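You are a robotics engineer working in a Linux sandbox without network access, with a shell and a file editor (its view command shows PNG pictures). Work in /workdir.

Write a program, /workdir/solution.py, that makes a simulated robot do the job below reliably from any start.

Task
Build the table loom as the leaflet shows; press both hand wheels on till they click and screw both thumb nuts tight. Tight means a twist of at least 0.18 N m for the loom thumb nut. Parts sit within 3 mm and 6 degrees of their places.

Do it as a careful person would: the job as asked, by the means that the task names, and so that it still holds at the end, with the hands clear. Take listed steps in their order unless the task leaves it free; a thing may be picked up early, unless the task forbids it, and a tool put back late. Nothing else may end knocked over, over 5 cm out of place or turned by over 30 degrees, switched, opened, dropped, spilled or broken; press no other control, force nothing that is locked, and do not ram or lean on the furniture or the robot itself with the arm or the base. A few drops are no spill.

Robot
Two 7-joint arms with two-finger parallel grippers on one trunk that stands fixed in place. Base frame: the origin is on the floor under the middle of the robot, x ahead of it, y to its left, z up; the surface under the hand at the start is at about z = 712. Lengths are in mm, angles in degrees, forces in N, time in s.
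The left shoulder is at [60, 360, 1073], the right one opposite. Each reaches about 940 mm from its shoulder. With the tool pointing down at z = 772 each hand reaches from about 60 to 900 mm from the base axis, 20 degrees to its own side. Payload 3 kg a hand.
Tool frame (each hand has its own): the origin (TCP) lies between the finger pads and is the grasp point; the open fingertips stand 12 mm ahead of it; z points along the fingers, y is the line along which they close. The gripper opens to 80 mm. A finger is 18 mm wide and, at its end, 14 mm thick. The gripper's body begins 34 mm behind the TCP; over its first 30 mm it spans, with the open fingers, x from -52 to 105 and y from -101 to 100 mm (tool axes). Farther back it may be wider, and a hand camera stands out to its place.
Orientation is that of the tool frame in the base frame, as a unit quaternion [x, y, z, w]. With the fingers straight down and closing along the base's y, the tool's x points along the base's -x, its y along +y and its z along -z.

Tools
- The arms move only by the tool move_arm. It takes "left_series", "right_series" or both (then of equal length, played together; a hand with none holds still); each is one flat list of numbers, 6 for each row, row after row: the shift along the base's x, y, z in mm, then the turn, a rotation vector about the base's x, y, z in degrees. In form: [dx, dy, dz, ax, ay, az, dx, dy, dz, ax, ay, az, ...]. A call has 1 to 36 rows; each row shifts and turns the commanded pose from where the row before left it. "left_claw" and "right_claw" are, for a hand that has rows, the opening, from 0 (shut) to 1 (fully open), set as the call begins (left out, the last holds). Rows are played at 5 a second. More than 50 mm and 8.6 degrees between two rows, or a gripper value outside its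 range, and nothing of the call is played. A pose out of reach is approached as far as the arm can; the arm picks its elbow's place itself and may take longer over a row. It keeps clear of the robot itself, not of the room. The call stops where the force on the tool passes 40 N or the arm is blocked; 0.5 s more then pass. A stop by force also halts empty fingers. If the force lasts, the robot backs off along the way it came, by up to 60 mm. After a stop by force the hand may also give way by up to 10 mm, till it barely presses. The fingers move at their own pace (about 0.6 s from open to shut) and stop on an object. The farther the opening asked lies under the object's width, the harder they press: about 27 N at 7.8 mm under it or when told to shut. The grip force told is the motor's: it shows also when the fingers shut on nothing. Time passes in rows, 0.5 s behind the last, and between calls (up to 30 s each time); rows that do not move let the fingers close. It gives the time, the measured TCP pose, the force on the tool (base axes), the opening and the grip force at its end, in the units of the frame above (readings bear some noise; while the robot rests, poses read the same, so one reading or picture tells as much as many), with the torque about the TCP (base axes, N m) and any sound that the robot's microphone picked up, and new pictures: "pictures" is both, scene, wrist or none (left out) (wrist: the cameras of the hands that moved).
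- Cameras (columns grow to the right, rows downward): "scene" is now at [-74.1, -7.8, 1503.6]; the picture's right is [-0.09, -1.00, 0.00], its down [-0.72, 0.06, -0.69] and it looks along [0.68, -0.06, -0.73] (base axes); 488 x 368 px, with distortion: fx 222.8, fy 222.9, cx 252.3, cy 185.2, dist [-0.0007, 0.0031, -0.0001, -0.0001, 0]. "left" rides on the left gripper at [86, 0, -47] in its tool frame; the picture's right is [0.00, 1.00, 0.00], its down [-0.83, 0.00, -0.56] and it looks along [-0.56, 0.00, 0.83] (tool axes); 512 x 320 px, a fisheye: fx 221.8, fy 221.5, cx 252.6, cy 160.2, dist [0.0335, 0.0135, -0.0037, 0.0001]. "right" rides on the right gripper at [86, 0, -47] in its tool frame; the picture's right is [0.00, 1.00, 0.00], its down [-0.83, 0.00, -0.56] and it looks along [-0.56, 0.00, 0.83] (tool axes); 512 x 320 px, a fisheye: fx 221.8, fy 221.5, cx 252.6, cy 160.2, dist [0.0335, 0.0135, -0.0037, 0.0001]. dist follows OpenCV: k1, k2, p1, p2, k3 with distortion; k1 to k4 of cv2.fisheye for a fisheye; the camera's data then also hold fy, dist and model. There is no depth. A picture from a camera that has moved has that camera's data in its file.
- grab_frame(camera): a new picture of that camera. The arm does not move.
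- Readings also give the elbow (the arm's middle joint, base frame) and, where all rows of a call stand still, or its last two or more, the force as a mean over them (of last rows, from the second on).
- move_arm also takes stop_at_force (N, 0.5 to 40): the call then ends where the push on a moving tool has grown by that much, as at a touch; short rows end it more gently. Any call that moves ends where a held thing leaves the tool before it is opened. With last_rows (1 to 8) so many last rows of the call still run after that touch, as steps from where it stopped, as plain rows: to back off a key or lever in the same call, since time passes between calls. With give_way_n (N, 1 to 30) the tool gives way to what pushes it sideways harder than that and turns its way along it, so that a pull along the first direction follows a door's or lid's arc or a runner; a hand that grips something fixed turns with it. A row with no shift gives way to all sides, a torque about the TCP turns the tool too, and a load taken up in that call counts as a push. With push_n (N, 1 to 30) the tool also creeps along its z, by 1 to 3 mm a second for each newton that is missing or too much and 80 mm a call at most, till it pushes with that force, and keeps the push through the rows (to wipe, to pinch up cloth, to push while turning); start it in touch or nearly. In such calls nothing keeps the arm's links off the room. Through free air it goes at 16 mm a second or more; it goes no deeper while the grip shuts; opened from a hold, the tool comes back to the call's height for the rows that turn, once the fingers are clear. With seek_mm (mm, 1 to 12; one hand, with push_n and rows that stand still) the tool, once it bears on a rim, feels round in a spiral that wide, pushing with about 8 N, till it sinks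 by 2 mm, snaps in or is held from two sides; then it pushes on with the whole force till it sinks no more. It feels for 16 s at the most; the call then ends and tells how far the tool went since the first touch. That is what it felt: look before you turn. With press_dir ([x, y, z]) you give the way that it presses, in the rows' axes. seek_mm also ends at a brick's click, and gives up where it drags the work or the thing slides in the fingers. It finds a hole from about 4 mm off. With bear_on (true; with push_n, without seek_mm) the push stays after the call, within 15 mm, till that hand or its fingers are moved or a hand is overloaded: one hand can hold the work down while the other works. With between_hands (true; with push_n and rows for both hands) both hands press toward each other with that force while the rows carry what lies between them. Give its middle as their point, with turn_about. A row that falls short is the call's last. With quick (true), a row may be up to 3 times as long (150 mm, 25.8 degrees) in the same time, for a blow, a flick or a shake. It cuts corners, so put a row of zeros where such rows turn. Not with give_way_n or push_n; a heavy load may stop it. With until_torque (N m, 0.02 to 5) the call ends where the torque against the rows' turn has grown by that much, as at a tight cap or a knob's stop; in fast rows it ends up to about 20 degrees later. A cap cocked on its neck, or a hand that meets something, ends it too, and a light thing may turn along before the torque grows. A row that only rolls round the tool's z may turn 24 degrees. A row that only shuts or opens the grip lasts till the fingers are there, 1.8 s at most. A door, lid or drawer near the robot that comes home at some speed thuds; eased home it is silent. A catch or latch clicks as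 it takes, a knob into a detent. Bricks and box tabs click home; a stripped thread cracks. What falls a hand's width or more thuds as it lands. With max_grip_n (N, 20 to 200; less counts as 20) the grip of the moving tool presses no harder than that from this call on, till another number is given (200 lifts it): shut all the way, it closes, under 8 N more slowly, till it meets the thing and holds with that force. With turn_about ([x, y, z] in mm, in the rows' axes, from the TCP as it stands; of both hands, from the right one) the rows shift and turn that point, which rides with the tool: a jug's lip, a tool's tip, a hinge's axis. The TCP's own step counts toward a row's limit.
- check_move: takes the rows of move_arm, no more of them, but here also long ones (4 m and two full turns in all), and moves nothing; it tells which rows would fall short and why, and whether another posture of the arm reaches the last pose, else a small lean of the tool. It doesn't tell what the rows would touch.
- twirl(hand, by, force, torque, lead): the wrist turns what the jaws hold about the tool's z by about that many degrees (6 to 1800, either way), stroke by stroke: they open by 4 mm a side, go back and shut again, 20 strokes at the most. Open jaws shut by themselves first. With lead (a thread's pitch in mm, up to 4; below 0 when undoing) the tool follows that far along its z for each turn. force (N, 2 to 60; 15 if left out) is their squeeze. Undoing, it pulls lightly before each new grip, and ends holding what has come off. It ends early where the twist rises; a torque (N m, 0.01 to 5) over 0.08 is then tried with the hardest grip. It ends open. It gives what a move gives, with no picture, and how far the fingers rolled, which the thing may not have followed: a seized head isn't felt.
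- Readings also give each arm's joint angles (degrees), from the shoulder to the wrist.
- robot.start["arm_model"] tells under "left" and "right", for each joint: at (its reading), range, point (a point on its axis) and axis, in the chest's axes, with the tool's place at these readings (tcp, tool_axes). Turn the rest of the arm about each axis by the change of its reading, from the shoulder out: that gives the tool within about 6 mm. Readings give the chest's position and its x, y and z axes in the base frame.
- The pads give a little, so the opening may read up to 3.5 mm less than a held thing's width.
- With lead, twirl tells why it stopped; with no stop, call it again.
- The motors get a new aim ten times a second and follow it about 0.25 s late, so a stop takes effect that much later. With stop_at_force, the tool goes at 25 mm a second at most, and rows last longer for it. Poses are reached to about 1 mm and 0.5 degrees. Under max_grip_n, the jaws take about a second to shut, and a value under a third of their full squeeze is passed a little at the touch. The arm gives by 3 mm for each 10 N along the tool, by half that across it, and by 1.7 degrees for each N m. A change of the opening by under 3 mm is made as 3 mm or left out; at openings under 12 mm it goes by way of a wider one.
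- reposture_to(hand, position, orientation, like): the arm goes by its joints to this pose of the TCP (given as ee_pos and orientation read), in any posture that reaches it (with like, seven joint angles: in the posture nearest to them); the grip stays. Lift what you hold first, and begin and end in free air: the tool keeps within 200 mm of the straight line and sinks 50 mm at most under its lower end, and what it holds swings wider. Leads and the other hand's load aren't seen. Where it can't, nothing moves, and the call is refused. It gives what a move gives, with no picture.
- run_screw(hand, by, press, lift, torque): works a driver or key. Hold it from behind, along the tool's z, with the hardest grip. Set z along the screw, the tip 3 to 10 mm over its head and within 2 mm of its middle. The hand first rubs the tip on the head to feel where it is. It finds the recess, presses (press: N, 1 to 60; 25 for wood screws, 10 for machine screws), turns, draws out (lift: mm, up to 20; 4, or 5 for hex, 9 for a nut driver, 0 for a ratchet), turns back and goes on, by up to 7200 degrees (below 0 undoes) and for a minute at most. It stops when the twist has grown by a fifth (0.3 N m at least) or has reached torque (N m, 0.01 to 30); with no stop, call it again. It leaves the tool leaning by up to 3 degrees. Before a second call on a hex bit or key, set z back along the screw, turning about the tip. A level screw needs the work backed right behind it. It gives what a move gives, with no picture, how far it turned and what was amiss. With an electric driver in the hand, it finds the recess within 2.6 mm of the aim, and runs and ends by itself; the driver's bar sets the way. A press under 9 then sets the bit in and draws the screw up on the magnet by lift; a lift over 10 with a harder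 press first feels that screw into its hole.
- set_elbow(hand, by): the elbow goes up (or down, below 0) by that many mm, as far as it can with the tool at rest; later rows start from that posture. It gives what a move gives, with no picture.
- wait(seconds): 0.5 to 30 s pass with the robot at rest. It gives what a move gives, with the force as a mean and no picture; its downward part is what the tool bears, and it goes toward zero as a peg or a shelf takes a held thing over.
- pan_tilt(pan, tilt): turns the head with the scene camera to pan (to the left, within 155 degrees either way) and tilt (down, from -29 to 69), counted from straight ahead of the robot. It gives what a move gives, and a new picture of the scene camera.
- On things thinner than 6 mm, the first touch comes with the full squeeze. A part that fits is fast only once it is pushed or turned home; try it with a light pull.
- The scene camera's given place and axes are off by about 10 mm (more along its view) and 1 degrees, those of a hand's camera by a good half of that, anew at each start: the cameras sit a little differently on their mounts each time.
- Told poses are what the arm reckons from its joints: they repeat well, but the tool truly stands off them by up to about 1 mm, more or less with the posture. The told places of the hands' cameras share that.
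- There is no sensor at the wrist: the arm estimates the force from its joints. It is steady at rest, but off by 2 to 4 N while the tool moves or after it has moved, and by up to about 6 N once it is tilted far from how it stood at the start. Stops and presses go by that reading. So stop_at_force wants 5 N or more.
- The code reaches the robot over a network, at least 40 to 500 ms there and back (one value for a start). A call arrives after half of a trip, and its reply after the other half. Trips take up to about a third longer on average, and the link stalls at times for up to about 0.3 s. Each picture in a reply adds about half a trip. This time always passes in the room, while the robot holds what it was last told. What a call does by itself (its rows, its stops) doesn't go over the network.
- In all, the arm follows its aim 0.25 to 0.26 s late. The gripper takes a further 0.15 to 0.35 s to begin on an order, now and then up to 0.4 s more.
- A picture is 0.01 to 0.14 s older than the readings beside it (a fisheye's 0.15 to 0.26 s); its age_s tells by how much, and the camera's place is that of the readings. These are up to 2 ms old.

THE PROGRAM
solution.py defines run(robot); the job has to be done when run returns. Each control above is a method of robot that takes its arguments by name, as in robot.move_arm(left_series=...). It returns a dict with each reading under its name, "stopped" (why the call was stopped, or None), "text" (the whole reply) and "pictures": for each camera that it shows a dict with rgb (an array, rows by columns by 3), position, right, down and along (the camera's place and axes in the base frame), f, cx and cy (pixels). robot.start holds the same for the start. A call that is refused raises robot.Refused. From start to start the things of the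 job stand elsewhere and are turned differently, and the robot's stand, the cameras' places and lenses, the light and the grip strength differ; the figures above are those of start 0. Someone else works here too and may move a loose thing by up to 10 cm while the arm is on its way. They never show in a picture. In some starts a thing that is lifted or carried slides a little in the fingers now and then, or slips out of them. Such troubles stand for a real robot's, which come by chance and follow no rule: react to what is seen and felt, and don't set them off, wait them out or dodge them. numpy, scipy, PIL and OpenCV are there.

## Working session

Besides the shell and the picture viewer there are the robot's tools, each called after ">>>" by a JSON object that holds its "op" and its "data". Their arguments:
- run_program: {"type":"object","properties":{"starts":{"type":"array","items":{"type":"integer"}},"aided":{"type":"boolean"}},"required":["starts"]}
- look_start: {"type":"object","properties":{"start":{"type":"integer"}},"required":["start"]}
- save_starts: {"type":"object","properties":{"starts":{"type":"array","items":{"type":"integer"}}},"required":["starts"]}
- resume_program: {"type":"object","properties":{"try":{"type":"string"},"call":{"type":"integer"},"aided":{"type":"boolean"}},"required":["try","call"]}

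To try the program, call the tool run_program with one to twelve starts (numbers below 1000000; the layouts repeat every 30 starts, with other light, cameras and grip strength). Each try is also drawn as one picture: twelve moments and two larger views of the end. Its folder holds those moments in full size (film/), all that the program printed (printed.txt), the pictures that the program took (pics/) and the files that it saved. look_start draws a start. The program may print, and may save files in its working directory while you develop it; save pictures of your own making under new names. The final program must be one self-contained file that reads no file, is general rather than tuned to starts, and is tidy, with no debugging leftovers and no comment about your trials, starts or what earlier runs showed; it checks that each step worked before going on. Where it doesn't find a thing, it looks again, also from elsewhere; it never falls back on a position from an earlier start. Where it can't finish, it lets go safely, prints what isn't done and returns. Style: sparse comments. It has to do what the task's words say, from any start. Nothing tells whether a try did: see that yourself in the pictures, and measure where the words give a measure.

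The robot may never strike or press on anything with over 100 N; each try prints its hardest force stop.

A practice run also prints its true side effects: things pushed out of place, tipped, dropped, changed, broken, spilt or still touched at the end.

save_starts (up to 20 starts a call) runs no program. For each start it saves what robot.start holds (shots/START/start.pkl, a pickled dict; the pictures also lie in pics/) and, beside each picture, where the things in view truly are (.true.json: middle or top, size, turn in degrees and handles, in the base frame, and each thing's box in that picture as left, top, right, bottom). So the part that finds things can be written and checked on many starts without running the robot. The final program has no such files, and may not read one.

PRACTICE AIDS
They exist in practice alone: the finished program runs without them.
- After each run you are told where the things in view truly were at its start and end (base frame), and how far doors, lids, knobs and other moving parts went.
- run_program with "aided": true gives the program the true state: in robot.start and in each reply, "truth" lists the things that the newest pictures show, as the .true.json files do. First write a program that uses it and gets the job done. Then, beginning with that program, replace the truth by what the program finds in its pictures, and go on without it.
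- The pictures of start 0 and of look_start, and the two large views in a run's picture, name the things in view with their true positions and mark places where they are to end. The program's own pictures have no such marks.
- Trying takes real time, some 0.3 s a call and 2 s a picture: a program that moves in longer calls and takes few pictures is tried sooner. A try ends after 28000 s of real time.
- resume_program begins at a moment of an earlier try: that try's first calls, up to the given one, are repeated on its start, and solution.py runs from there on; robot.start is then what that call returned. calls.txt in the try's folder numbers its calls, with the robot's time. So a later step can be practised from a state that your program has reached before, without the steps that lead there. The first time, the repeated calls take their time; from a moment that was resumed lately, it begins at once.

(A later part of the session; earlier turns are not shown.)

```bash
cd /workdir && ls && wc -l src/*.py solution.py && ls dev | head -100
```

```text
L
S
dev
mk.py
pics
runs
shots
solution.py
solution_051.py
solution_053.py
src
src_015
src_020
src_021
src_024
src_027
src_032
src_034
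src_036
src_038
src_039
src_043
src_051
src_053
start0
tab.py
tmp
up.py
   235 src/a_geom.py
    82 src/b_parts.py
   192 src/c_arm.py
   141 src/d_view.py
   159 src/e_fit.py
   252 src/f_find.py
   344 src/g_plan.py
   254 src/h_look.py
   464 src/i_build.py
  2131 solution.py
  4254 total
am.py
ba.py
ba2.py
cal0.pkl
cal0v.pkl
cal14.pkl
cam.py
drop.py
e1.py
e2.py
e3.py
ed.py
ev.py
fake.py
hop.py
ld.py
lib0.py
log.py
m.py
marks.py
ov.py
p0.py
pics.py
share.py
t1.py
t10.py
t11.py
t12.py
t13.py
t14.py
t15.py
t16.py
t17.py
t18.py
t19.py
t2.py
t20.py
t21.py
t22.py
t23.py
t24.py
t25.py
t26.py
t27.py
t28.py
t29.py
t3.py
t30.py
t31.py
t32.py
t33.py
t34.py
t35.py
t36.py
t37.py
t38.py
t39.py
t4.py
t40.py
t41.py
t42.py
t43.py
t44.py
t45.py
t46.py
t47.py
t48.py
t49.py
t5.py
t50.py
t51.py
t52.py
t52b.py
t53.py
t54.py
t55.py
t56.py
t57.py
t58.py
t6.py
t60.py
t61.py
t62.py
t63.py
t64.py
t65.py
t66.py
t7.py
t8.py
t9.py
tr.py
two.py
two2.py
v.py
x0.py
x1.py
x10.py
x11.py
x12.py
x13.py
```

```bash
cd /workdir && cat src/i_build.py
```

```text
# ---------------------------------------------------------------- building

TWIST, PITCH, STROKE, FREE_TURNING = 0.24, 1.0, 180, 1900
RIB_SPACING, BETWEEN_RIBS = 60, 24.0
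# For long parts that go into a closed slot: their lower corner, the slot's depth, the first dip and the tilt for it.
HOOKS = {"side": ((80, 0, -10), 10, 5.5, 3.5), "shuttle": ((37, 0, -8), 5, 2.75, 5.0),
         **dict.fromkeys(HEDDLES, ((52.4, 0, 0), 81.3, 4.5, 4.0))}
PATIENCE = 20


def least_mark(thing):
    """Wooden parts stand out less against the wooden loom."""
    return GLIMPSED if "wood" in COLOURS.get(thing.kind, ("wood",)) else 0.8


class Builder(Observer):
    def descend(self, arm, goal):
        """Lowers the open hand by feel; gives whether the way was free."""
        for pace in (5, 3, 3):
            if not arm.feel(goal, pace) or arm.pose[2, 3] < goal[2, 3] + 2.5:
                return True
            blocked = "blocked" in self.link.state["stopped"]
            arm.go(shift(0, 0, 2) @ arm.aim)
            if blocked:
                self.scene.failures += [(arm, goal)] * 5
                break
        return False

    def seize(self, arm, goal, least, most):
        """Goes down and shuts the fingers; comes back unless they meet something of a width in that range."""
        start, opening = arm.aim, arm.width
        if self.descend(arm, goal) and least < arm.grip(0) < most:
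            return True
        self.scene.failures.append((arm, goal))
        arm.grip(opening)
        arm.go(start, pace=15)
        return False

    def grasp(self, thing, move):
        """Looks at the thing from just above it, and takes it."""
        arm, scene = move.arm, self.scene
        tips = apply(thing.pose @ move.reach, box(9, move.opening / 2 + 14, (12,)))[:, 2].min()
        above = shift(0, 0, max(35, apply(thing.pose, thing.shape.corners)[:, 2].max() + 16 - tips))
        self.travel(arm, above @ thing.pose @ move.reach, move.opening)
        view = self.look(arm, thing.middle)
        seen, mark = track([view], thing, scene.screens(thing), (1.5, 1.5, 0.4, 0.7, 0.7, 50 / thing.shape.radius))
        thing.sure = False
        # It may be hidden from here; when looks from elsewhere keep showing it in its place, they have to do.
        if mark > SEEN and norm(seen.middle - thing.middle) < 4:
            thing.pose = seen.pose
        elif thing.setbacks < 3:
            raise Trouble(f"the {thing.kind} is not as last seen")
        self.glide(arm, above @ thing.pose @ move.reach)
        if not self.seize(arm, thing.pose @ move.reach, move.width - 3, move.opening - 4):
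            raise Trouble(f"no grip on the {thing.kind}")
        reach = inv(thing.pose) @ arm.pose
        thing.origin, arm.load, arm.gripped, arm.slid = thing.pose, thing, arm.width, arm.width > move.width + 2.5
        arm.hold = arm.first_hold = reach if arm.slid else squared(reach, move.hold, thing.kind in HEDDLES)

    def lift(self, arm):
        thing, start = arm.load, arm.aim
        stuck = arm.feel(shift(0, 0, 25) @ start, 5, 6 if self.scene.perched(thing) else 25)
        self.check_load(arm)
        if stuck:
            arm.slid = True
            self.descend(arm, start)
            self.let_go(arm, Z)
            raise Trouble(f"the {thing.kind} is stuck")

    def gauge(self, arm, near):
        """Looks how the load sits between the fingers; gives whether it has stayed as it was."""
        view, thing, hold = self.look(arm, near), arm.load, arm.first_hold
        down = arm.pose @ turn(Y, np.degrees(np.arctan2(-arm.pose[2, 0], -arm.pose[2, 2])))
        # It has stayed put, sunk under its weight, or been pushed about; the wilder guess has to fit clearly better.
        held, sway = thing.at(arm.pose @ inv(hold)), 0.2 if thing.kind in HEDDLES else 1.5
        tries = [track([view], thing.at(shift(0, 0, -sunk) @ held.pose), self.scene.screens(), spread, 800, down)
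                 for sunk, spread in ((0, (1, .4, .7, .4, sway, .4)), (4, (1, .4, 4, .4, sway, .4)), (0, (4, .4, 4, .4, 9, .4)))]
        trusts = 1, 0.94 * (tries[1][0].middle[2] < held.middle[2]), 0.72
        k = np.argmax([mark * trust for (_, mark), trust in zip(tries, trusts)])
        seen, mark = tries[k]
        if mark > GLIMPSED:
            arm.hold = inv(seen.pose) @ arm.pose
            arm.first_hold = arm.hold if k else hold
        moved = norm(apply(inv(arm.first_hold), thing.shape.corners) - apply(inv(hold), thing.shape.corners)).max()
        doubtful = k == 2 and thing.kind not in LOOSE or thing.kind in TALL and (moved > 5 or mark < least_mark(thing))
        arm.slid |= abs(arm.width - arm.gripped) > 2.5 or doubtful and thing.handled < 3
        return not arm.slid and moved < 4

    def jiggle(self, arm):
        """Rubs the load round on what it has met, so that it may drop in."""
        turns = np.arange(1, 17) * np.pi / 4
        here = shift(0, 0, -2) @ arm.aim
        arm.play([shift(min(a / 4, 2) * np.array([np.cos(a), np.sin(a), 0])) @ here @ turn(Z, 0.5 * np.sin(1.5 * a))
                  for a in turns] + [here, arm.aim])

    def hook(self, arm, goal, end):
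        """Dips one end of the load into its slot, draws it up to the slot's end and levels it."""
        corner, depth, dip, tilt = HOOKS[arm.load.kind]
        corner = shift(np.multiply(corner, (end, 1, 1)))
        over, dipped, drawn, level = (
            goal @ shift(end * along, 0, height) @ corner @ turn(Y, end * deg) @ inv(corner) @ arm.hold
            for along, height, deg in ((-3, depth + 4, tilt), (-3, depth - dip, tilt), (1.1, depth - dip, tilt),
                                       (1.1, depth - dip, 0)))
        return arm.feel(over) or arm.feel(dipped, 2) or arm.feel(drawn, 1) or arm.feel(level, 1.5)

    def thread(self, arm, goal, end):
        """Lowers a heddle until its top rail is between the sides; gives whether it caught."""
        for along in (-0.7, -2.6, 1.4):
            if arm.feel(goal @ shift(end * along, 0, 18) @ arm.hold):
                break
            if not arm.feel(goal @ shift(end * along, 0, 6) @ arm.hold, 2):
                return False
        return True

    def lower(self, arm, goal, entry, exact):
        """Leads the load to its goal by feel; gives whether it got there."""
        way, short, wheel = -unit(entry), np.inf, abs(entry[2]) < 1
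        may_jiggle = exact and arm.load.kind == "key"
        slack = 6 if arm.load.kind == "side" else min(5, 0.2 * norm(entry))
        for _ in range(6):
            touched = arm.feel(shift((3 if wheel else 6) * way) @ goal @ arm.hold, 3)
            self.check_load(arm)
            before, short = short, step(arm.pose, goal @ arm.hold)[:3] @ way
            # A wheel that misses its stub first pushes the beam ahead of it, so it has to get beyond its goal.
            if not touched or short < (-1.5 if wheel else 0.5):
                return True
            if short > before - 0.7 or wheel and short < 6:
                if not (may_jiggle and slack <= short < 12):
                    return not wheel and short < slack
                self.jiggle(arm)
                may_jiggle = False
            elif short > 6 and (arm.load.kind in HEDDLES or not self.gauge(arm, goal[:3, 3])):
                break
        return False

    def fits(self, arm, goal):
        """Whether the load is still held well enough for its seat."""
        pose = self.scene.kit @ goal @ arm.hold
        return not arm.slid and clearance(HAND, [pose], self.scene.obstacles(), arm.width)[0] > -1.5

    def put(self, arm, goal, entry, exact=True):
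        """Brings the load into a pose in the kit's frame, against the direction of `entry`; gives whether it got there."""
        scene, kind = self.scene, arm.load.kind
        before, near = shift(entry) @ goal, apply(scene.kit, goal[:3, 3])
        self.travel(arm, shift(0, 0, 20) @ scene.kit @ before @ arm.hold)
        self.gauge(arm, near)
        asides = [0 * Y, 0 * Y] + [s * axis for axis in (np.cross(Y, unit(entry)), Y) for s in (-1.8, 1.8)]
        for aside, end in zip(asides, itertools.cycle((1, -1))):
            for _ in range(3):
                if exact and not self.fits(arm, goal):
                    return False
                self.glide(arm, scene.kit @ before @ arm.hold, pace=10, rest=1)
                steady = self.gauge(arm, near)
                if norm(step(arm.aim, scene.kit @ before @ arm.hold)) < 2 and (steady or not exact):
                    break
            self.glide(arm, scene.kit @ shift(aside) @ before @ arm.hold)
            start, aim = arm.aim, scene.kit @ shift(aside) @ goal
            touched = exact and kind in HOOKS and self.hook(arm, aim, end)
            caught = exact and kind in HEDDLES and (touched or self.thread(arm, aim, end))
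            if not caught and self.lower(arm, aim, scene.kit[:3, :3] @ entry, exact):
                return True
            arm.feel(start, 5, 25)
            # A heddle that has caught turns between the fingers, which its end-on view does not show.
            arm.slid |= kind in HEDDLES
            self.askew |= exact
        return False

    def let_go(self, arm, way):
        thing, arm.load = arm.load, None
        thing.pose, thing.handled, thing.sure = arm.pose @ inv(arm.hold), thing.handled + 1, not arm.slid
        arm.grip(arm.width + RELEASE)
        arm.go(shift(32 * way) @ arm.aim, pace=10, rest=1)

    def set_down(self, arm, goal):
        """Puts the load on the mat or back into its holder, if need be on whatever it meets there."""
        thing = arm.load
        if not self.put(arm, goal, (15 if thing.kind in LOOSE else 25) * Z, exact=False):
            arm.slid = True
            self.descend(arm, shift(0, 0, -40) @ arm.aim)
        self.let_go(arm, Z)
        thing.pose, thing.sure = self.scene.kit @ goal, thing.sure and np.abs(goal[2, :3]).max() > 0.999

    def hand_over(self, giver, pose, hold, width):
        """Passes the load to the other hand, and gives that hand."""
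        thing, taker, back = giver.load, next(arm for arm in self.arms if arm is not giver), shift(0, 0, -40)
        self.travel(giver, pose @ giver.hold)
        self.gauge(giver, pose[:3, 3])
        held = thing.at(giver.pose @ inv(giver.hold))
        self.travel(taker, held.pose @ hold @ back @ back, width + 12, alone=False)
        self.glide(taker, held.pose @ hold @ back, pace=15, rest=1)
        held, mark = track([taker.snap()], held, fingers(giver.pose, giver.width), (1.5, 1.5, 1.5, 1, 1, 1))
        self.glide(taker, held.pose @ hold @ back)
        taken = mark > GLIMPSED and not taker.feel(held.pose @ hold) and abs(taker.grip(0) - width) < 4
        loser = giver if taken else taker
        loser.grip(loser.width + 12)
        loser.go(loser.aim @ back @ back, pace=15)
        if not taken:
            giver.slid = True
            raise Trouble(f"the other hand missed the {thing.kind}")
        giver.load, taker.load, taker.gripped, taker.slid = None, thing, taker.width, True
        taker.hold = taker.first_hold = hold
        return taker

    def shows_seated(self, seat, views):
        """Whether the views show the seat's part in its place, and where they show it."""
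        thing, others = seat.part, self.scene.screens(seat.part)
        frame, play = shift(thing.middle) @ turn(rotvec(self.scene.kit)), np.array([1 + 2 * (thing.kind == "wheel"), 0.7, 0.7])
        (_, mark), (seen, rival) = (track(views, thing, others, k * np.r_[play, np.full(3, 30 / thing.shape.radius)], 800, frame)
                                    for k in (1, 4))
        miss = step(thing.pose, seen.pose)
        close = rival < mark + 0.12 or norm(miss[:3] / play) < 3 and norm(miss[3:]) < 4
        # From one side alone, a cocked key may look much like a seated one.
        doubt = 0.3 * (thing.kind == "key" and len(views) == 1)
        return mark > least_mark(thing) + doubt and close, seen.pose

    def check_seat(self, seat, views):
        """Makes sure that the seat's part is in its place, from more sides if in doubt."""
        thing = seat.part
        thing.pose = min((self.scene.kit @ seat.pose @ T for T in seat.turns), key=lambda T: norm(step(T, thing.pose)))
        for k in range(3):
            if k == len(views):
                views.append(self.look_at(thing, views, thing.shape.radius + np.array([100, 130, 170])))
            seated, pose = self.shows_seated(seat, views)
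            if seated:
                return
        seat.done = False
        if not seat.fast:
            seat.part, thing.pose, thing.sure = None, pose, False
        raise Trouble(f"the {thing.kind} does not sit right")

    def carry(self, thing, seats, aside=False):
        if not thing.sure:
            self.inspect(thing)
        move = self.scene.plan(thing, seats, aside)
        thing.setbacks += 1
        if not move:
            thing.sure = False
            self.slide_heddles(thing)
            raise Trouble(f"no way to take the {thing.kind}")
        arm, seat = move.arm, move.seat
        self.grasp(thing, move)
        self.lift(arm)
        thing.setbacks, clicks = 0, self.link.clicks
        if move.handover and not arm.slid:
            arm, thing.origin = self.hand_over(arm, *move.handover), self.scene.kit @ move.goal
        if arm.slid or not seat:
            return self.set_down(arm, self.scene.resting_place(arm) if arm.slid else move.goal)
        if not self.put(arm, move.goal, seat.entry):
            arm.slid = True
            raise Trouble(f"the {thing.kind} does not go in")
        self.let_go(arm, unit(self.scene.kit[:3, :3] @ seat.entry))
        view = self.look(arm, thing.middle)
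        seat.part, seat.clicks = thing, clicks
        self.confirm(seat, view)

    def confirm(self, seat, *views):
        self.check_seat(seat, list(views))
        seat.done = seat.kind not in ("wheel", "nut")

    def spare(self, kind):
        seated = [s.part for s in self.scene.seats]
        return [t for t in self.scene.parts if t.kind == kind and t not in seated]

    def free_seats(self, kind):
        return [s for s in self.scene.seats if s.kind == kind and not s.part]

    def clear_way(self):
        """Sets aside the loose things that the rising loom would shut in."""
        scene = self.scene
        for thing in [t for kind in LOOSE for t in self.spare(kind) if not t.handled and t.setbacks < 4]:
            x, y, _ = apply(inv(scene.kit), thing.middle)
            if x > -150 and abs(y) < 230:
                if not thing.sure:
                    self.inspect(thing)
                seats = self.free_seats(thing.kind)
                if x > 0 and scene.pickups(thing)[0].min() > 5:
                    self.slide_heddles(thing)
                if scene.pickups(thing, seats[0])[0].min() > scene.pickups(thing)[0].min() + 1.5:
                    self.carry(thing, seats, aside=True)

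    def slide_heddles(self, thing):
        """Draws the heddles forward into the next holder, if that opens the way to the thing."""
        scene = self.scene
        goals = {t: shift(-58, y, MAT_Z) @ turn(Z, yaw)
                 for kind, y, yaw in (("blue heddle", 225, 0), ("yellow heddle", 167.5, 3)) for t in self.spare(kind)}
        rests = [t.pose for t in goals]
        for t, goal in goals.items():
            t.pose = scene.kit @ goal
        cost, lanes = scene.pickups(thing)[0].min(), [t.boxes for t in goals]
        for t, pose in zip(goals, rests):
            t.pose = pose
        blockers = [t for kind in LOOSE for t in self.spare(kind) if any(t.boxes.gaps(lane).min() < 6 for lane in lanes)]
        if cost >= scene.pickups(thing)[0].min() - 1 or any(np.isinf(scene.pickups(t)[0].min()) for t in blockers):
            return
        for t in blockers:
            self.carry(t, self.free_seats(t.kind), aside=True)
        for t, goal in goals.items():
            if norm(step(t.pose, scene.kit @ goal)) > 8:
                self.slide(t, goal)

    def slide(self, heddle, goal):
        scene = self.scene
        holds = np.array([tool((42, 0, 83), yaw, lean) for yaw in (0, 180) for lean in SLIGHT])
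        cost = sum(scene.strain(pose @ holds, 25.0, scene.obstacles(heddle)) for pose in (heddle.pose, scene.kit @ goal))
        k, j = np.unravel_index(cost.argmin(), cost.shape)
        if np.isfinite(cost[k, j]):
            arm = self.arms[k]
            self.grasp(heddle, Move(cost[k, j], arm, holds[j], holds[j], 9.4, 25.0, goal))
            arm.feel(scene.kit @ goal @ arm.hold)
            self.check_load(arm)
            self.let_go(arm, Z)

    def straighten(self):
        """Sets the sides upright in their slots by shutting the fingers on their studs."""
        scene, self.askew = self.scene, False
        for seat in [s for s in scene.seats[:2] if s.part and self.free_seats("bar")]:
            poses = np.array([tool((seat.pose[0, 3], 0, 118), yaw, lean) for yaw in (90, -90) for lean in SLIGHT])
            cost = scene.strain(scene.kit @ poses, 70.0, scene.obstacles(seat.part))
            k, j = np.unravel_index(cost.argmin(), cost.shape)
            if np.isfinite(cost[k, j]):
                arm = self.arms[k]
                self.travel(arm, shift(0, 0, 35) @ scene.kit @ poses[j], 70)
                self.look(arm, apply(scene.kit, poses[j, :3, 3]))
                if self.seize(arm, scene.kit @ poses[j], 3, 9):
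                    arm.grip(30)
                    arm.go(shift(0, 0, 35) @ arm.aim, pace=15)

    def press(self, seat):
        """Pushes a wheel along its stub till it clicks, while the other hand holds the loom."""
        scene, clicks = self.scene, seat.clicks
        for holder, hold, presser, touch in scene.press_postures(seat.part)[:1]:
            way = scene.kit[:3, 0]
            self.travel(holder, shift(0, 0, 60) @ hold, 60)
            if not self.seize(holder, hold, 9, 15):
                raise Trouble("no hold on the loom")
            try:
                holder.go(shift(0, 0, -4) @ hold, pace=1)
                self.travel(presser, shift(-22 * way) @ touch, 0, alone=False)
                presser.go(shift(-5 * way) @ touch, pace=6)
                rest = presser.force
                for depth in np.arange(-3.5, 24, 1.5):
                    stopped = presser.go(shift(depth * way) @ touch)
                    beyond = step(touch, presser.pose)[:3] @ way
                    if stopped or self.link.clicks > clicks or (rest - presser.force) @ way > 33 or beyond > 12:
                        break
                presser.go(shift(-22 * way) @ touch, pace=5)
            finally:
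                holder.go(hold, pace=1)
                holder.grip(30)
                holder.go(shift(0, 0, 60) @ hold, pace=15)
            attempt(self.travel, presser, presser.home, None, False)
            scene.failures += [(presser, touch)] * (self.link.clicks == clicks)
        if self.link.clicks == clicks:
            self.check_seat(seat, [])
            raise Trouble("the wheel does not click")
        seat.pose[0, 3], seat.done, seat.fast, self.askew = WHEEL_HOME, True, True, not self.free_seats("wheel")

    def screw(self, arm, seat, start):
        """Turns a nut stroke by stroke, at the end in small steps, until it bears the twist."""
        deg, torques = 0, []
        for _ in range(20):
            arm.go(start @ turn(Z, deg))
            torques.append(arm.torque)
            free = seat.turned < FREE_TURNING
            width = arm.grip(0, max_grip_n=20 if free else 36)
            if not 20 < width < 28:
                return
            seat.fast, seat.turned = True, seat.turned - deg
            for deg in [*range(deg + 12, STROKE, 12)] * (not free) + [STROKE]:
                stopped = arm.go(start @ shift(0, 0, PITCH * deg / 360) @ turn(Z, deg), until_torque=0.5)
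                torques.append(arm.torque)
                width, slipped = min(width, arm.width), arm.width > width + 0.55
                hard = stopped or slipped or min(torques[-2:]) - np.median(torques[-12:]) > TWIST
                if hard:
                    break
            # The reading wanders while the arm moves, but its fall at letting go is true.
            # To ride up a rib, the pads have to pass a peak of well over the twist.
            arm.grip(34)
            seat.turned, twist = seat.turned + deg, torques[-1] - arm.torque
            if hard and not free and twist > (TWIST / 2 if slipped else TWIST):
                seat.done = True
                return print(f"The {seat} bore {max(torques[-2:]) - arm.torque:.2f} N m after {seat.turned / 360:.2f} turns.")
            # The next grip comes just past the middle between two ribs: short of it, it would jerk the nut loose.
            deg = (deg + (3 if width < BETWEEN_RIBS + 0.3 * free else 18)) % RIB_SPACING

    def tighten(self, seat):
        scene, nut = self.scene, seat.part
        poses = np.array([tool((*seat.pose[:2, 3], NUT_HOME + 10), yaw) for yaw in range(180, -180, -15)])
        cost = scene.strain(scene.kit @ poses, 38.0, scene.obstacles(nut))
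        cost += [np.abs(arm.chain.split(scene.kit @ poses)[2] + 45) / 30 for arm in self.arms]
        cost = np.max([np.roll(cost, -k, 1) for k in range(STROKE // 15 + 1)], 0)
        k, j = np.unravel_index(cost.argmin(), cost.shape)
        arm = self.arms[k]
        self.travel(arm, shift(0, 0, 30) @ scene.kit @ poses[j] @ turn(Z, STROKE / 2), 38)
        seen, mark = track([self.look(arm, nut.middle)], nut, scene.screens(nut), (1.5, 1.5, 1.5, 1, 1, 0))
        if mark > SEEN:
            start = shift((seen.middle - nut.middle) * (1, 1, 0)) @ scene.kit @ poses[j]
            arm.go(shift(0, 0, 20) @ start, pace=10)
            if self.descend(arm, start):
                self.screw(arm, seat, start)
            arm.grip(38, max_grip_n=200)
            arm.go(shift(0, 0, 35) @ arm.aim, pace=10, rest=1)
        seat.pose[2, 3] = NUT_HOME if seat.done else max(NUT_HOME, NUT_START - PITCH * seat.turned / 360)
        self.check_seat(seat, [self.look(arm, nut.middle)])
        if not seat.done:
            raise Trouble("the nut does not get tight")

    def review(self):
        """Makes sure that no key has been shaken out."""
        for seat in self.scene.seats:
            if seat.kind == "key":
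                attempt(self.confirm, seat)

    def advance(self, seat):
        scene = self.scene
        while scene.lost:
            thing = scene.lost.pop()
            self.search(thing.kind, thing)
        if seat.turned > 4 * FREE_TURNING:
            raise Trouble("the nut spins freely")
        if seat.part:
            return {"wheel": self.press, "nut": self.tighten}.get(seat.kind, self.confirm)(seat)
        if seat.kind == "side":
            self.clear_way()
        if self.askew:
            self.straighten()
        if not self.spare(seat.kind):
            self.search(seat.kind)
        thing = min(self.spare(seat.kind), key=lambda t: (t.setbacks // 2, abs(apply(inv(scene.kit), t.middle)[1] - 290)))
        self.carry(thing, self.free_seats(seat.kind) if seat.kind == "key" else [seat])

    def free_hands(self):
        for arm in self.arms:
            if arm.load:
                self.set_down(arm, self.scene.resting_place(arm))

    def withdraw(self):
        self.free_hands()
        for arm in self.arms:
            self.travel(arm, arm.home, alone=False)

    def undone(self):
        return [seat for seat in self.scene.seats if not seat.done]

    def build(self):
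        if not (attempt(self.survey) or attempt(self.survey)):
            return
        fewest, idle = len(self.undone()), 0
        while self.undone() and idle < PATIENCE:
            if attempt(self.free_hands):
                attempt(self.advance, self.undone()[0])
            if not self.undone():
                self.review()
            idle = 0 if len(self.undone()) < fewest else idle + 1
            fewest = min(fewest, len(self.undone()))
        any(attempt(self.withdraw) for _ in range(3))


def run(robot):
    builder = Builder(robot)
    builder.build()
    undone = ", ".join(map(str, builder.undone()))
    print(f"Not done: {undone}." if undone else "The loom is built.")
```

```bash
cd /workdir && cat src/g_plan.py
```

```text
# ---------------------------------------------------------------- planning

class Seat:
    """A part's place in the kit's frame; `entry` leads from there to where the part is still free."""

    def __init__(self, kind, pose, entry, turns=(np.eye(4), turn(Z, 180))):
        self.kind, self.pose, self.entry, self.turns = kind, pose, entry, turns
        self.part, self.done, self.fast, self.clicks, self.turned = None, False, False, 0, 0

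    def __str__(self):
        x, y = self.pose[:2, 3].tolist()
        words = ["near" * (-70 < x < 0), "far" * (x > 0), "left" * (y > 20), "right" * (y < -20), self.kind]
        return " ".join(filter(None, words))


WHEEL_HOME, NUT_START, NUT_HOME, RAIL = -81.5, 124.5, 118.5, 76.0
RELEASE, RISE, WRIST_ROOM = 7.0, 160.0, 105.0
LOOSE = ("key", "nut", "shuttle")
HEDDLES = ("blue heddle", "yellow heddle")
TALL = ("side",) + HEDDLES


def leaflet():
    across = turn(Z, 90)
    return ([Seat("side", shift(x, 0, 0) @ across, 17 * Z) for x in (-60, 60)]
            + [Seat("beam", shift(0, y, 30), 36 * Z, [np.eye(4)]) for y in (100, -100)]
            + [Seat("key", shift(x, y, 51) @ across, 19 * Z) for y in (100, -100) for x in (60, -60)]
            + [Seat("wheel", shift(-83, y, 30), -17 * X, [turn(X, a) for a in range(-30, 31, 15)]) for y in (100, -100)]
            + [Seat("rod", shift(0, y, 42), 22 * Z) for y in (62, -62)]
            + [Seat("blue heddle", shift(0, 16, 20), 88 * Z), Seat("yellow heddle", shift(0, -16, 20), 88 * Z),
               Seat("bar", shift(0, 0, 107), 27 * Z)]
            + [Seat("nut", shift(x, 0, NUT_START), 11 * Z, [turn(Z, a) for a in range(0, 360, 90)]) for x in (60, -60)]
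            + [Seat("shuttle", shift(0, 0, 115), 12 * Z)])


def grasps(*families):
    """Tool poses in a part's frame, the widths gripped and their costs."""
    rows = [(frame @ tool((0, 0, 0), yaw, lean) @ shift(x, 0, -back), width,
             cost + (back - backs[0]) ** 2 / 40 + abs(x) / 5)
            for frame, width, leans, backs, asides, cost in families
            for yaw, lean, back, x in itertools.product((0, 180), leans, backs, asides)]
    return [np.array(column) for column in zip(*rows)]


SLIGHT, ROUND, FINE = range(-30, 31, 10), range(-180, 180, 15), range(-178, 180, 4)
SELDOM = 3.0
GRASPS = {
    "side": grasps((shift(0, 0, 92), 12, SLIGHT, [0, 3], [0], 0),
                   (shift(0, 0, 78) @ turn(Z, 90), 68, range(-115, 116, 5), [8, 12, 16], [0], SELDOM)),
    "beam": grasps(*[(shift(x, 0, 0), 25, SLIGHT, [3, 6], [0], abs(x) / 20) for x in (0, -25, 25)],
                   *[(shift(x, 0, 0) @ turn(X, roll), 25, SLIGHT[2:5], [8, 9.5], [0], SELDOM)
                     for roll in range(-20, 21, 5) for x in (0, -25, 25)]),
    "rod": grasps(*[(shift(x, 0, 0) @ turn(X, roll), 15.5, SLIGHT, [6, 7.5, 9], [0], abs(roll) / 15 + abs(x) / 20)
                    for roll in (0, -5, 5, -9, 9) for x in (0, -25, 25)]),
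    **dict.fromkeys(HEDDLES, grasps(*[(shift(x, 0, RAIL), 9.4, SLIGHT[1:-1], [0], [0], SELDOM * abs(x) / 16)
                                      for x in (0, -16, 16, -32, 32)])),
    "key": grasps((shift(0, 0, 5), 18.4, ROUND, [2, 5, 8], [0], 0),
                  (shift(0, 0, 6) @ turn(Z, 90), 26, ROUND, [2, 5, 8, 11], [0], 0.3),
                  (turn(X, 90), 26, ROUND, [3, 6, 9], [0], 0.8),
                  (shift(0, 0, 5), 18.4, FINE, [6, 9], [-4, 0, 4], SELDOM),
                  (shift(0, 0, 5) @ turn(Z, 90), 26, FINE, [6, 9], [-4, 0, 4], SELDOM)),
    "wheel": grasps((np.eye(4), 39, ROUND, [2, 5], [0], 0), (np.eye(4), 39, ROUND, [8], [0], 2),
                    (np.eye(4), 39, FINE, [8], [-4, 4], SELDOM),
                    *[(turn(X, spin), 39, ROUND, [5, 8], [0], SELDOM) for spin in range(20, 180, 20)]),
    "bar": grasps(*[(shift(x, 0, 0), 52, SLIGHT, [3, 6, 9], [0], abs(x) / 15) for x in (0, -25, 25)]),
    "nut": grasps(*[(shift(0, 0, 2) @ turn(Z, yaw), 24, leans, backs, asides, 0) for yaw in range(0, 180, 20)
                    for leans, backs, asides in ((ROUND, [5, 8, 11], [0]),
                                                 ([-150, *ROUND[10:15], 150], [8, 11], [-4, 4]))]),
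    "shuttle": grasps(*[(shift(x, 0, 0) @ turn(X, roll), width, leans, backs, [0], abs(x) / 12) for x in (0, -12, 12)
                        for roll, width, leans, backs in ((0, 22, ROUND[8:17], [6, 9, 12]), (90, 16.5, ROUND, [4, 8]),
                                                          (180, 22, ROUND[9:16], [6, 9]))]),
}
# By how much the closing fingers may roll and turn a thing on the ground.
SKEWS = {"key": ([0, -10, 10], [0, -12, 12, -18, 18, -24, 24]), "nut": ([0, -8, 8, -15, 15], [0]),
         "shuttle": ([0, -10, 10, -20, 20], [0, -20, 20, -38, 38, -50, 50]),
         "beam": ([0, -12, 12], [0, -20, 20]), "rod": ([0], [0, -20, 20]), "bar": ([0, -10, 10], [0]),
         **dict.fromkeys(HEDDLES, ([0, -10, 10, -16, 16, -22, 22], [0]))}
# A key up on the loom may be rolled far, but any turn would wedge it in its slot.
PERCHED = [0, -10, 10, -20, 20, -30, 30, -40, 40]

HAND = Boxes.around(mirrored([box(9, (0, 14), (-6, 12)), box(10, (1, 18), (-12, -6)), box(10.5, (1, 22), (-18, -12)),
                              box(10.5, (1, 26), (-35, -18))], 1)
                    + [box(22, 103, (-48, -33)), box(28, 103, (-60, -48)), box(34, 104, (-110, -60)),
                       box((-54, -28), 17, (-80, -43)), box((70, 107), 17, (-80, -41)), box((30, 102), 17, (-125, -65)),
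                       box(52, 52, (-260, -110)), box(95, 95, (-400, -230))])
JAWS = np.array([Y] * 4 + [-Y] * 4 + [0 * Y] * 8) / 2


def clearance(boxes, poses, obstacles, openings=None, rise=0.0):
    """For each pose how far the boxes keep from the obstacles."""
    poses, gaps = np.array(poses), [np.zeros(0)]
    centres = boxes.centre + np.zeros((len(poses), 1, 1))
    if openings is not None:
        centres = centres + JAWS * np.reshape(openings, (-1, 1, 1))
    for k in range(0, len(poses), 60):
        R, p = poses[k:k + 60, :3, :3], poses[k:k + 60, None, :3, 3]
        group = Boxes((centres[k:k + 60] @ R.transpose(0, 2, 1) + p).reshape(-1, 3),
                      (R[:, None] @ boxes.axes).reshape(-1, 3, 3), np.tile(boxes.half, (len(R), 1)))
        gaps.append(group.gaps(obstacles, 16.0, rise).reshape(len(R), -1).min(1))
    return np.concatenate(gaps)


def leaning(poses):
    return np.degrees(np.arccos(np.clip(-poses[..., 2, 2], -1, 1)))


def squared(reach, hold, on_edge):
    """The tool's pose in a thing's frame once the pads have turned and pushed the thing onto the hold's closing line."""
    pivot = hold[:3, 3] * (1, 1, not on_edge)
    T = shift(pivot) @ swing(reach[:3, 1], hold[:3, 1]) @ shift(-pivot) @ reach
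    return T @ shift(0, (hold - T)[:3, 3] @ hold[:3, 1], 0)


def touching(point, way, attitude):
    """The tool pose in which the shut fingertips, coming that way, first meet the point."""
    tips = apply(attitude, box(9, 14, (12,)))
    weight = np.exp(2 * (tips @ way - (tips @ way).max()))
    return shift(point - weight @ tips / weight.sum()) @ attitude


def ways_up(thing):
    """The thing's own directions that may point up at a stopover, the best first."""
    up = thing.pose[2, :3]
    ways = [Z] + ([axis for axis in (X, -X, Y, -Y) if axis @ up > 0.5] or [X, Y] * int(up[2] < 0))
    return ways + [up] * all(angle(up, way) > 8 for way in ways)


class Move:
    """One pick and place: `reach` and `hold` are tool poses in the thing's frame before and after the fingers shut."""

    def __init__(self, cost, arm, reach, hold, width, opening, goal, seat=None, handover=None):
        self.cost, self.arm, self.reach, self.hold = cost, arm, reach, hold
        self.width, self.opening, self.goal, self.seat, self.handover = width, opening, goal, seat, handover


class Scene:
    """What is known to stand where, and what the arms can do among it."""

    def __init__(self, kit, arms):
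        self.kit, self.arms, self.seats = kit, arms, leaflet()
        self.mat, self.base = Thing("mat", kit, MAT), Thing("base", kit, BASE)
        self.holders = [Thing("holder", kit, shape) for shape in HOLDERS]
        self.parts = [Thing(kind, kit @ pose) for kind, pose in NESTS]
        self.room = [Thing("table", kit, TABLE)]
        self.failures, self.lost = [], []

    def move_kit(self, move):
        self.kit = move @ self.kit
        for thing in [self.mat, self.base] + self.standing():
            thing.pose = move @ thing.pose

    def standing(self, but=None):
        held = [arm.load for arm in self.arms]
        return self.holders + [t for t in self.parts if t is not but and t not in held]

    def screens(self, but=None):
        return [self.base] + self.standing(but) + self.room[1:]

    def perched(self, thing):
        return thing.kind == "key" and apply(inv(self.kit), thing.middle)[2] > 40

    def obstacles(self, but=None, until=None):
        """Boxes around everything, with the loom built up to a seat if one is given."""
        coming = self.seats[:self.seats.index(until)] if until else []
        ghosts = [Thing(s.kind, self.kit @ s.pose) for s in coming if not s.part and s.kind != until.kind]
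        return Boxes.join([t.boxes for t in [self.mat, self.room[0]] + self.screens(but) + ghosts])

    def strain(self, poses, openings, obstacles, least=0.5, shut=None, steepest=66):
        """For each arm and tool pose how awkward it is to come down to; infinite where it can't be had."""
        openings = np.broadcast_to(np.minimum(openings, 80), len(poses))
        cost = np.full((len(self.arms), len(poses)), np.inf)
        i = np.nonzero(leaning(poses) < steepest)[0]
        gap = clearance(HAND, poses[i], obstacles, openings[i], RISE)
        i, gap = i[gap > least], gap[gap > least]
        if shut is not None:
            gap = np.minimum(gap, clearance(HAND, poses[i], obstacles, shut[i]) + 1)
            i, gap = i[gap > least], gap[gap > least]
        for k, arm in enumerate(self.arms if len(i) else []):
            q, margin = arm.chain.solve(poses[i])
            ease = (leaning(poses[i]) / 45) ** 2 + 3 / (gap + 1 - min(least, 0.5)) + 5 / (np.abs(margin) + 1)
            wrist = arm.chain.forward(q)[2][:, 4]
            ease += np.maximum(-q[:, 5], 0) / 15 + np.maximum(WRIST_ROOM - obstacles.distances(wrist), 0) / 8
            for pose in [pose for who, pose in self.failures if who is arm]:
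                apart = ((poses[i] - pose) ** 2 * (1, 1, 1, 1e-4)).sum((1, 2))
                ease += 3 * np.exp(-apart / 0.3)
            cost[k, i] = np.where(margin > 1.5, ease, np.inf)
        return cost

    def pickups(self, thing, until=None):
        """For each arm and grasp the least cost of taking the thing, with the reach and the opening for that."""
        holds, widths, costs = GRASPS[thing.kind]
        # A leaning heddle is tipped up about its bottom edge.
        on_edge = thing.kind in HEDDLES
        pivot = thing.pose[:3, 3] if on_edge else thing.middle
        obstacles, plain = self.obstacles(thing, until), shift(-pivot) @ thing.pose @ holds
        across = unit(np.cross(plain[:, :3, 1], Z))
        cost = np.full((len(self.arms), len(holds)), np.inf)
        reach, opening = np.zeros(cost.shape + (4, 4)), np.zeros(cost.shape)
        if clearance(thing.shape.boxes, [shift(0, 0, 25) @ thing.pose], obstacles, None, RISE)[0] < -4:
            return cost, reach, opening
        rolls, skews = (PERCHED, [0]) if self.perched(thing) else SKEWS.get(thing.kind, ([0], [0]))
        turned = [shift(thing.middle + Z) @ turn(Z, skew / 2) @ shift(-thing.middle) @ thing.pose for skew in skews]
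        room = clearance(thing.shape.boxes, turned, obstacles)
        least = 0.5 - 0.7 * min(thing.setbacks, 3)
        for roll, skew, play in itertools.product(rolls, np.compress(room > min(room[0], 0) - 3.5, skews), (16, 7)):
            poses = plain.copy()
            poses[:, :3] = Rotation.from_rotvec(np.radians(roll) * across).as_matrix() @ plain[:, :3]
            poses = shift(pivot) @ turn(Z, skew) @ poses
            slant = np.radians(np.hypot(roll, skew))
            breadth = (widths + (2 * RAIL if on_edge else 18) * np.sin(slant)) / np.cos(slant) + play
            extra = costs + abs(skew) / 18 + abs(roll) / 10 + (16 - play) / 12
            if on_edge and roll:
                extra[np.abs(poses[:, 2, 1]) > np.abs(plain[:, 2, 1]) - 0.1] = np.inf
            i = np.nonzero(extra + (leaning(poses) / 45) ** 2 < np.minimum(cost.min() + 2.2, cost.min(0) - 0.3))[0]
            total = np.full(cost.shape, np.inf)
            total[:, i] = self.strain(poses[i], breadth[i], obstacles, least, widths[i]) + extra[i]
            k, g = np.nonzero(total < cost)
            cost[k, g], reach[k, g], opening[k, g] = total[k, g], inv(thing.pose) @ poses[g], breadth[g]
        return cost, reach, opening

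    def free_places(self, thing):
        """Roomy places on the mat that the loom won't crowd, the handiest first."""
        places = lattice(np.arange(-170, 41, 15), np.arange(-325, 326, 15), MAT_Z).reshape(-1, 3)
        places = places[(places[:, 0] < -140) | (np.abs(places[:, 1]) > 220)]
        posts = Boxes.around([box(1, 1, (0, 40)) + p for p in places]).at(self.kit)
        room = posts.gaps(Boxes.join([t.boxes for t in self.screens(thing)]), 42.0)
        merit, chosen = room - np.abs(apply(self.kit, places)[:, 1] + 100) / 30 - places[:, 0] / 30, []
        for i in np.argsort(-merit):
            if all(norm(places[i] - p) > 120 for p in chosen):
                chosen.append(places[i])
        return chosen[:4]

    def stopovers(self, thing):
        """Batches of poses in the kit's frame that set the thing down, each with the rank of its way up."""
        shape, screens = thing.shape, Boxes.join([t.boxes for t in self.screens(thing)])
        if thing.kind in TALL:
            poses = np.array([pose @ turn(Z, yaw) for kind, pose in NESTS if kind == thing.kind for yaw in (0, 180)])
            yield 0, poses[clearance(shape.boxes, self.kit @ poses, screens) > 0]
            return
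        for place, (level, up) in itertools.product(self.free_places(thing), enumerate(ways_up(thing))):
            poses = [turn(Z, yaw) @ upright(up) for yaw in range(0, 360, 30)]
            poses = np.array([shift(place - Z * apply(T, shape.corners)[:, 2].min()) @ T for T in poses])
            yield level, poses[clearance(shape.boxes, self.kit @ poses, screens) > 8]

    def plan(self, thing, seats, aside=False):
        """The first move on the thing's cheapest way to one of the seats; with `aside`, on a way with a stopover."""
        holds, widths, costs = GRASPS[thing.kind]
        cost, reach, opening = self.pickups(thing)
        used = np.isfinite(cost).any(0) | (costs < SELDOM)
        holds, widths, costs = holds[used], widths[used], costs[used]
        cost, reach, opening = cost[:, used], reach[:, used], opening[:, used]
        obstacles, moves = self.obstacles(thing, seats[0]), []

        def offer(goal, seat, rest):
            k, g = np.unravel_index((cost + rest).argmin(), cost.shape)
            if np.isfinite(cost[k, g] + rest[k, g]) and not (aside and seat):
                moves.append(Move(cost[k, g] + rest[k, g], self.arms[k], reach[k, g], holds[g], widths[g], opening[k, g],
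                                  goal, seat))
            return rest

        onward = np.min([offer(s.pose @ T, s, self.strain(self.kit @ s.pose @ T @ holds, widths + RELEASE, obstacles))
                         for s in seats for T in s.turns], 0)
        detour = 1.5 + 2 * min(thing.handled, 2)
        for level, goals in self.stopovers(thing):
            if all(m.cost > cost.min() + (detour + 3.5) * (1 + level) for m in moves) and np.isfinite(cost.min()):
                for goal in goals:
                    there = self.strain(self.kit @ goal @ holds, widths + 14, obstacles)
                    rest = min((there + costs + onward).min(), 15 + 8 * level)
                    onward = np.minimum(onward, offer(goal, None, there + detour + rest))
        if thing.kind in (*RESTS, "side") and all(m.cost > cost.min() + 12 for m in moves) and np.isfinite(cost.min()):
            moves += self.handovers(thing, holds, widths, costs, cost, reach, opening)
        return min(moves, key=lambda m: m.cost, default=None)

    def handovers(self, thing, holds, widths, costs, taking, reach, opening):
        """Moves that stand the thing upright by passing it from one hand to the other."""
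        obstacles, middle = self.obstacles(thing), sum(arm.home[:3, 3] for arm in self.arms) / 2
        goals = [goal for level, batch in self.stopovers(thing) for goal in batch[::3] if not level]
        placing = np.array([self.strain(self.kit @ goal @ holds, widths + 14, obstacles) + costs for goal in goals])
        for k, arm in enumerate(self.arms if goals else []):
            onward = placing[:, 1 - k].min(0)
            for g in [g for g in np.argsort(taking[k])[:30] if np.isfinite(taking[k, g])]:
                giver = Boxes(HAND.centre + JAWS * widths[g], HAND.axes, HAND.half).at(holds[g])
                h = np.nonzero(np.isfinite(onward) & (holds[:, :3, 2] @ holds[g, :3, 2] < 0.5))[0]
                gap = np.min([clearance(HAND, holds[h] @ shift(0, 0, -back), giver, widths[h] + play)
                              for back, play in ((0, 0), (0, 12), (15, 12))], 0)
                h, gap = h[gap > 2], gap[gap > 2]
                # The hands point at each other from their own sides, and as far downward as they can.
                across = arm.side * unit(holds[h, :3, 2] - holds[g, :3, 2])
                ahead = unit(np.cross(across, 0.1 * holds[g, :3, 0] - holds[h, :3, 2] - holds[g, :3, 2]))
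                poses = np.tile(shift(middle - 90 * Z), (len(h), 1, 1))
                poses[:, :3, :3] = np.stack([ahead, across, np.cross(ahead, across)], 1)
                cost = (self.strain(poses @ holds[g], 40, obstacles, steepest=92)[k] + taking[k, g] + 5 / gap
                        + self.strain(poses @ holds[h], 40, obstacles, steepest=92)[1 - k] + onward[h])
                for n in [n for n in np.argsort(cost)[:1] if np.isfinite(cost[n])]:
                    yield Move(cost[n], arm, reach[k, g], holds[g], widths[g], opening[k, g],
                               goals[placing[:, 1 - k, h[n]].argmin()], None, (poses[n], holds[h[n]], widths[h[n]]))

    def resting_place(self, arm):
        """Where, in the kit's frame, an arm can put its load down as it holds it now."""
        thing, places = arm.load, [(99, inv(self.kit) @ arm.load.origin)]
        astray = thing.kind in LOOSE or thing.kind in HEDDLES and angle(thing.origin[:3, 2], Z) > 8
        for level, goals in self.stopovers(thing) if astray else []:
            cost = self.strain(self.kit @ goals @ arm.hold, arm.width + 14, self.obstacles())[self.arms.index(arm)]
            places += zip(cost + 2 * level + len(places) / 20, goals)
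        return min(places, key=lambda p: p[0])[1]

    def viewpoints(self, thing, taken, distances):
        """Arms and tool poses for a look at the thing from a new side, the best first."""
        choices = list(itertools.product(range(-180, 180, 30), (8, 30, 50), distances))
        poses = np.array([facing(thing.middle, *c) for c in choices])
        cost = self.strain(poses, 80.0, self.obstacles(), 12)
        probes = thing.middle + np.vstack([np.eye(3), -np.eye(3)[:2]]) * min(thing.shape.radius * 0.6, 12)
        screens = [t for t in self.screens(thing) if norm(t.middle - thing.middle) < t.shape.radius + 150]
        for j in np.nonzero(np.isfinite(cost).any(0))[0]:
            eye = apply(poses[j], EYE)
            hidden = np.any([t.hides(eye, probes, 0) for t in screens] + [np.zeros(5, bool)], 0).mean()
            new = min([angle(eye - thing.middle, view.eye - thing.middle) for view in taken] + [55])
            cost[:, j] += 5 * hidden - new / 16 + choices[j][2] / 70
            cost[:, j] += [norm(step(arm.aim, poses[j]) * (1, 1, 1, 3, 3, 3)) / 700 for arm in self.arms]
        order = np.dstack(np.unravel_index(np.argsort(cost, None), cost.shape))[0]
        return [(self.arms[k], poses[j]) for k, j in order if np.isfinite(cost[k, j])]

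    def press_postures(self, wheel):
        """Ways for one hand to hold the far side by its post while the other's fingertips touch the wheel."""
        obstacles = self.obstacles(self.seats[1].part)
        holds = np.array([self.kit @ tool((60, 0, 93), yaw, lean) for yaw in (90, -90) for lean in range(-30, 31, 10)])
        face = apply(inv(self.kit), wheel.middle) - 8 * X
        presses = self.kit @ [touching(face, X, turn(X, roll) @ turn(Y, -lean) @ tool((0, 0, 0), yaw))
                              for roll, lean, yaw in itertools.product(range(-45, 46, 15), (15, 30, 45), ROUND)]
        hold_cost = self.strain(holds, 30.0, obstacles)
        press_cost = self.strain(shift(-6 * self.kit[:3, 0]) @ presses, 0.0, obstacles, 4.5) - (leaning(presses) / 55) ** 2
        ways = []
        for h, p in ((0, 1), (1, 0)):
            i, j = np.nonzero(np.isfinite(hold_cost[h]))[0], np.nonzero(np.isfinite(press_cost[p]))[0]
            if len(i) and len(j):
                a, b = self.arms[h].chain.balls(holds[i]), self.arms[p].chain.balls(presses[j])
                for m, own in zip(i, a):
                    apart = (norm(own[:, None, :3] - b[:, None, :, :3]) - own[:, None, 3] - b[:, None, :, 3]).min((1, 2))
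                    cost = hold_cost[h, m] + press_cost[p, j] + np.maximum(62 - apart, 0) ** 2 / 800
                    ways += [(cost[n], self.arms[h], holds[m], self.arms[p], presses[j[n]]) for n in np.argsort(cost)[:2]]
        return [way[1:] for way in sorted(ways, key=lambda w: w[0])]
```

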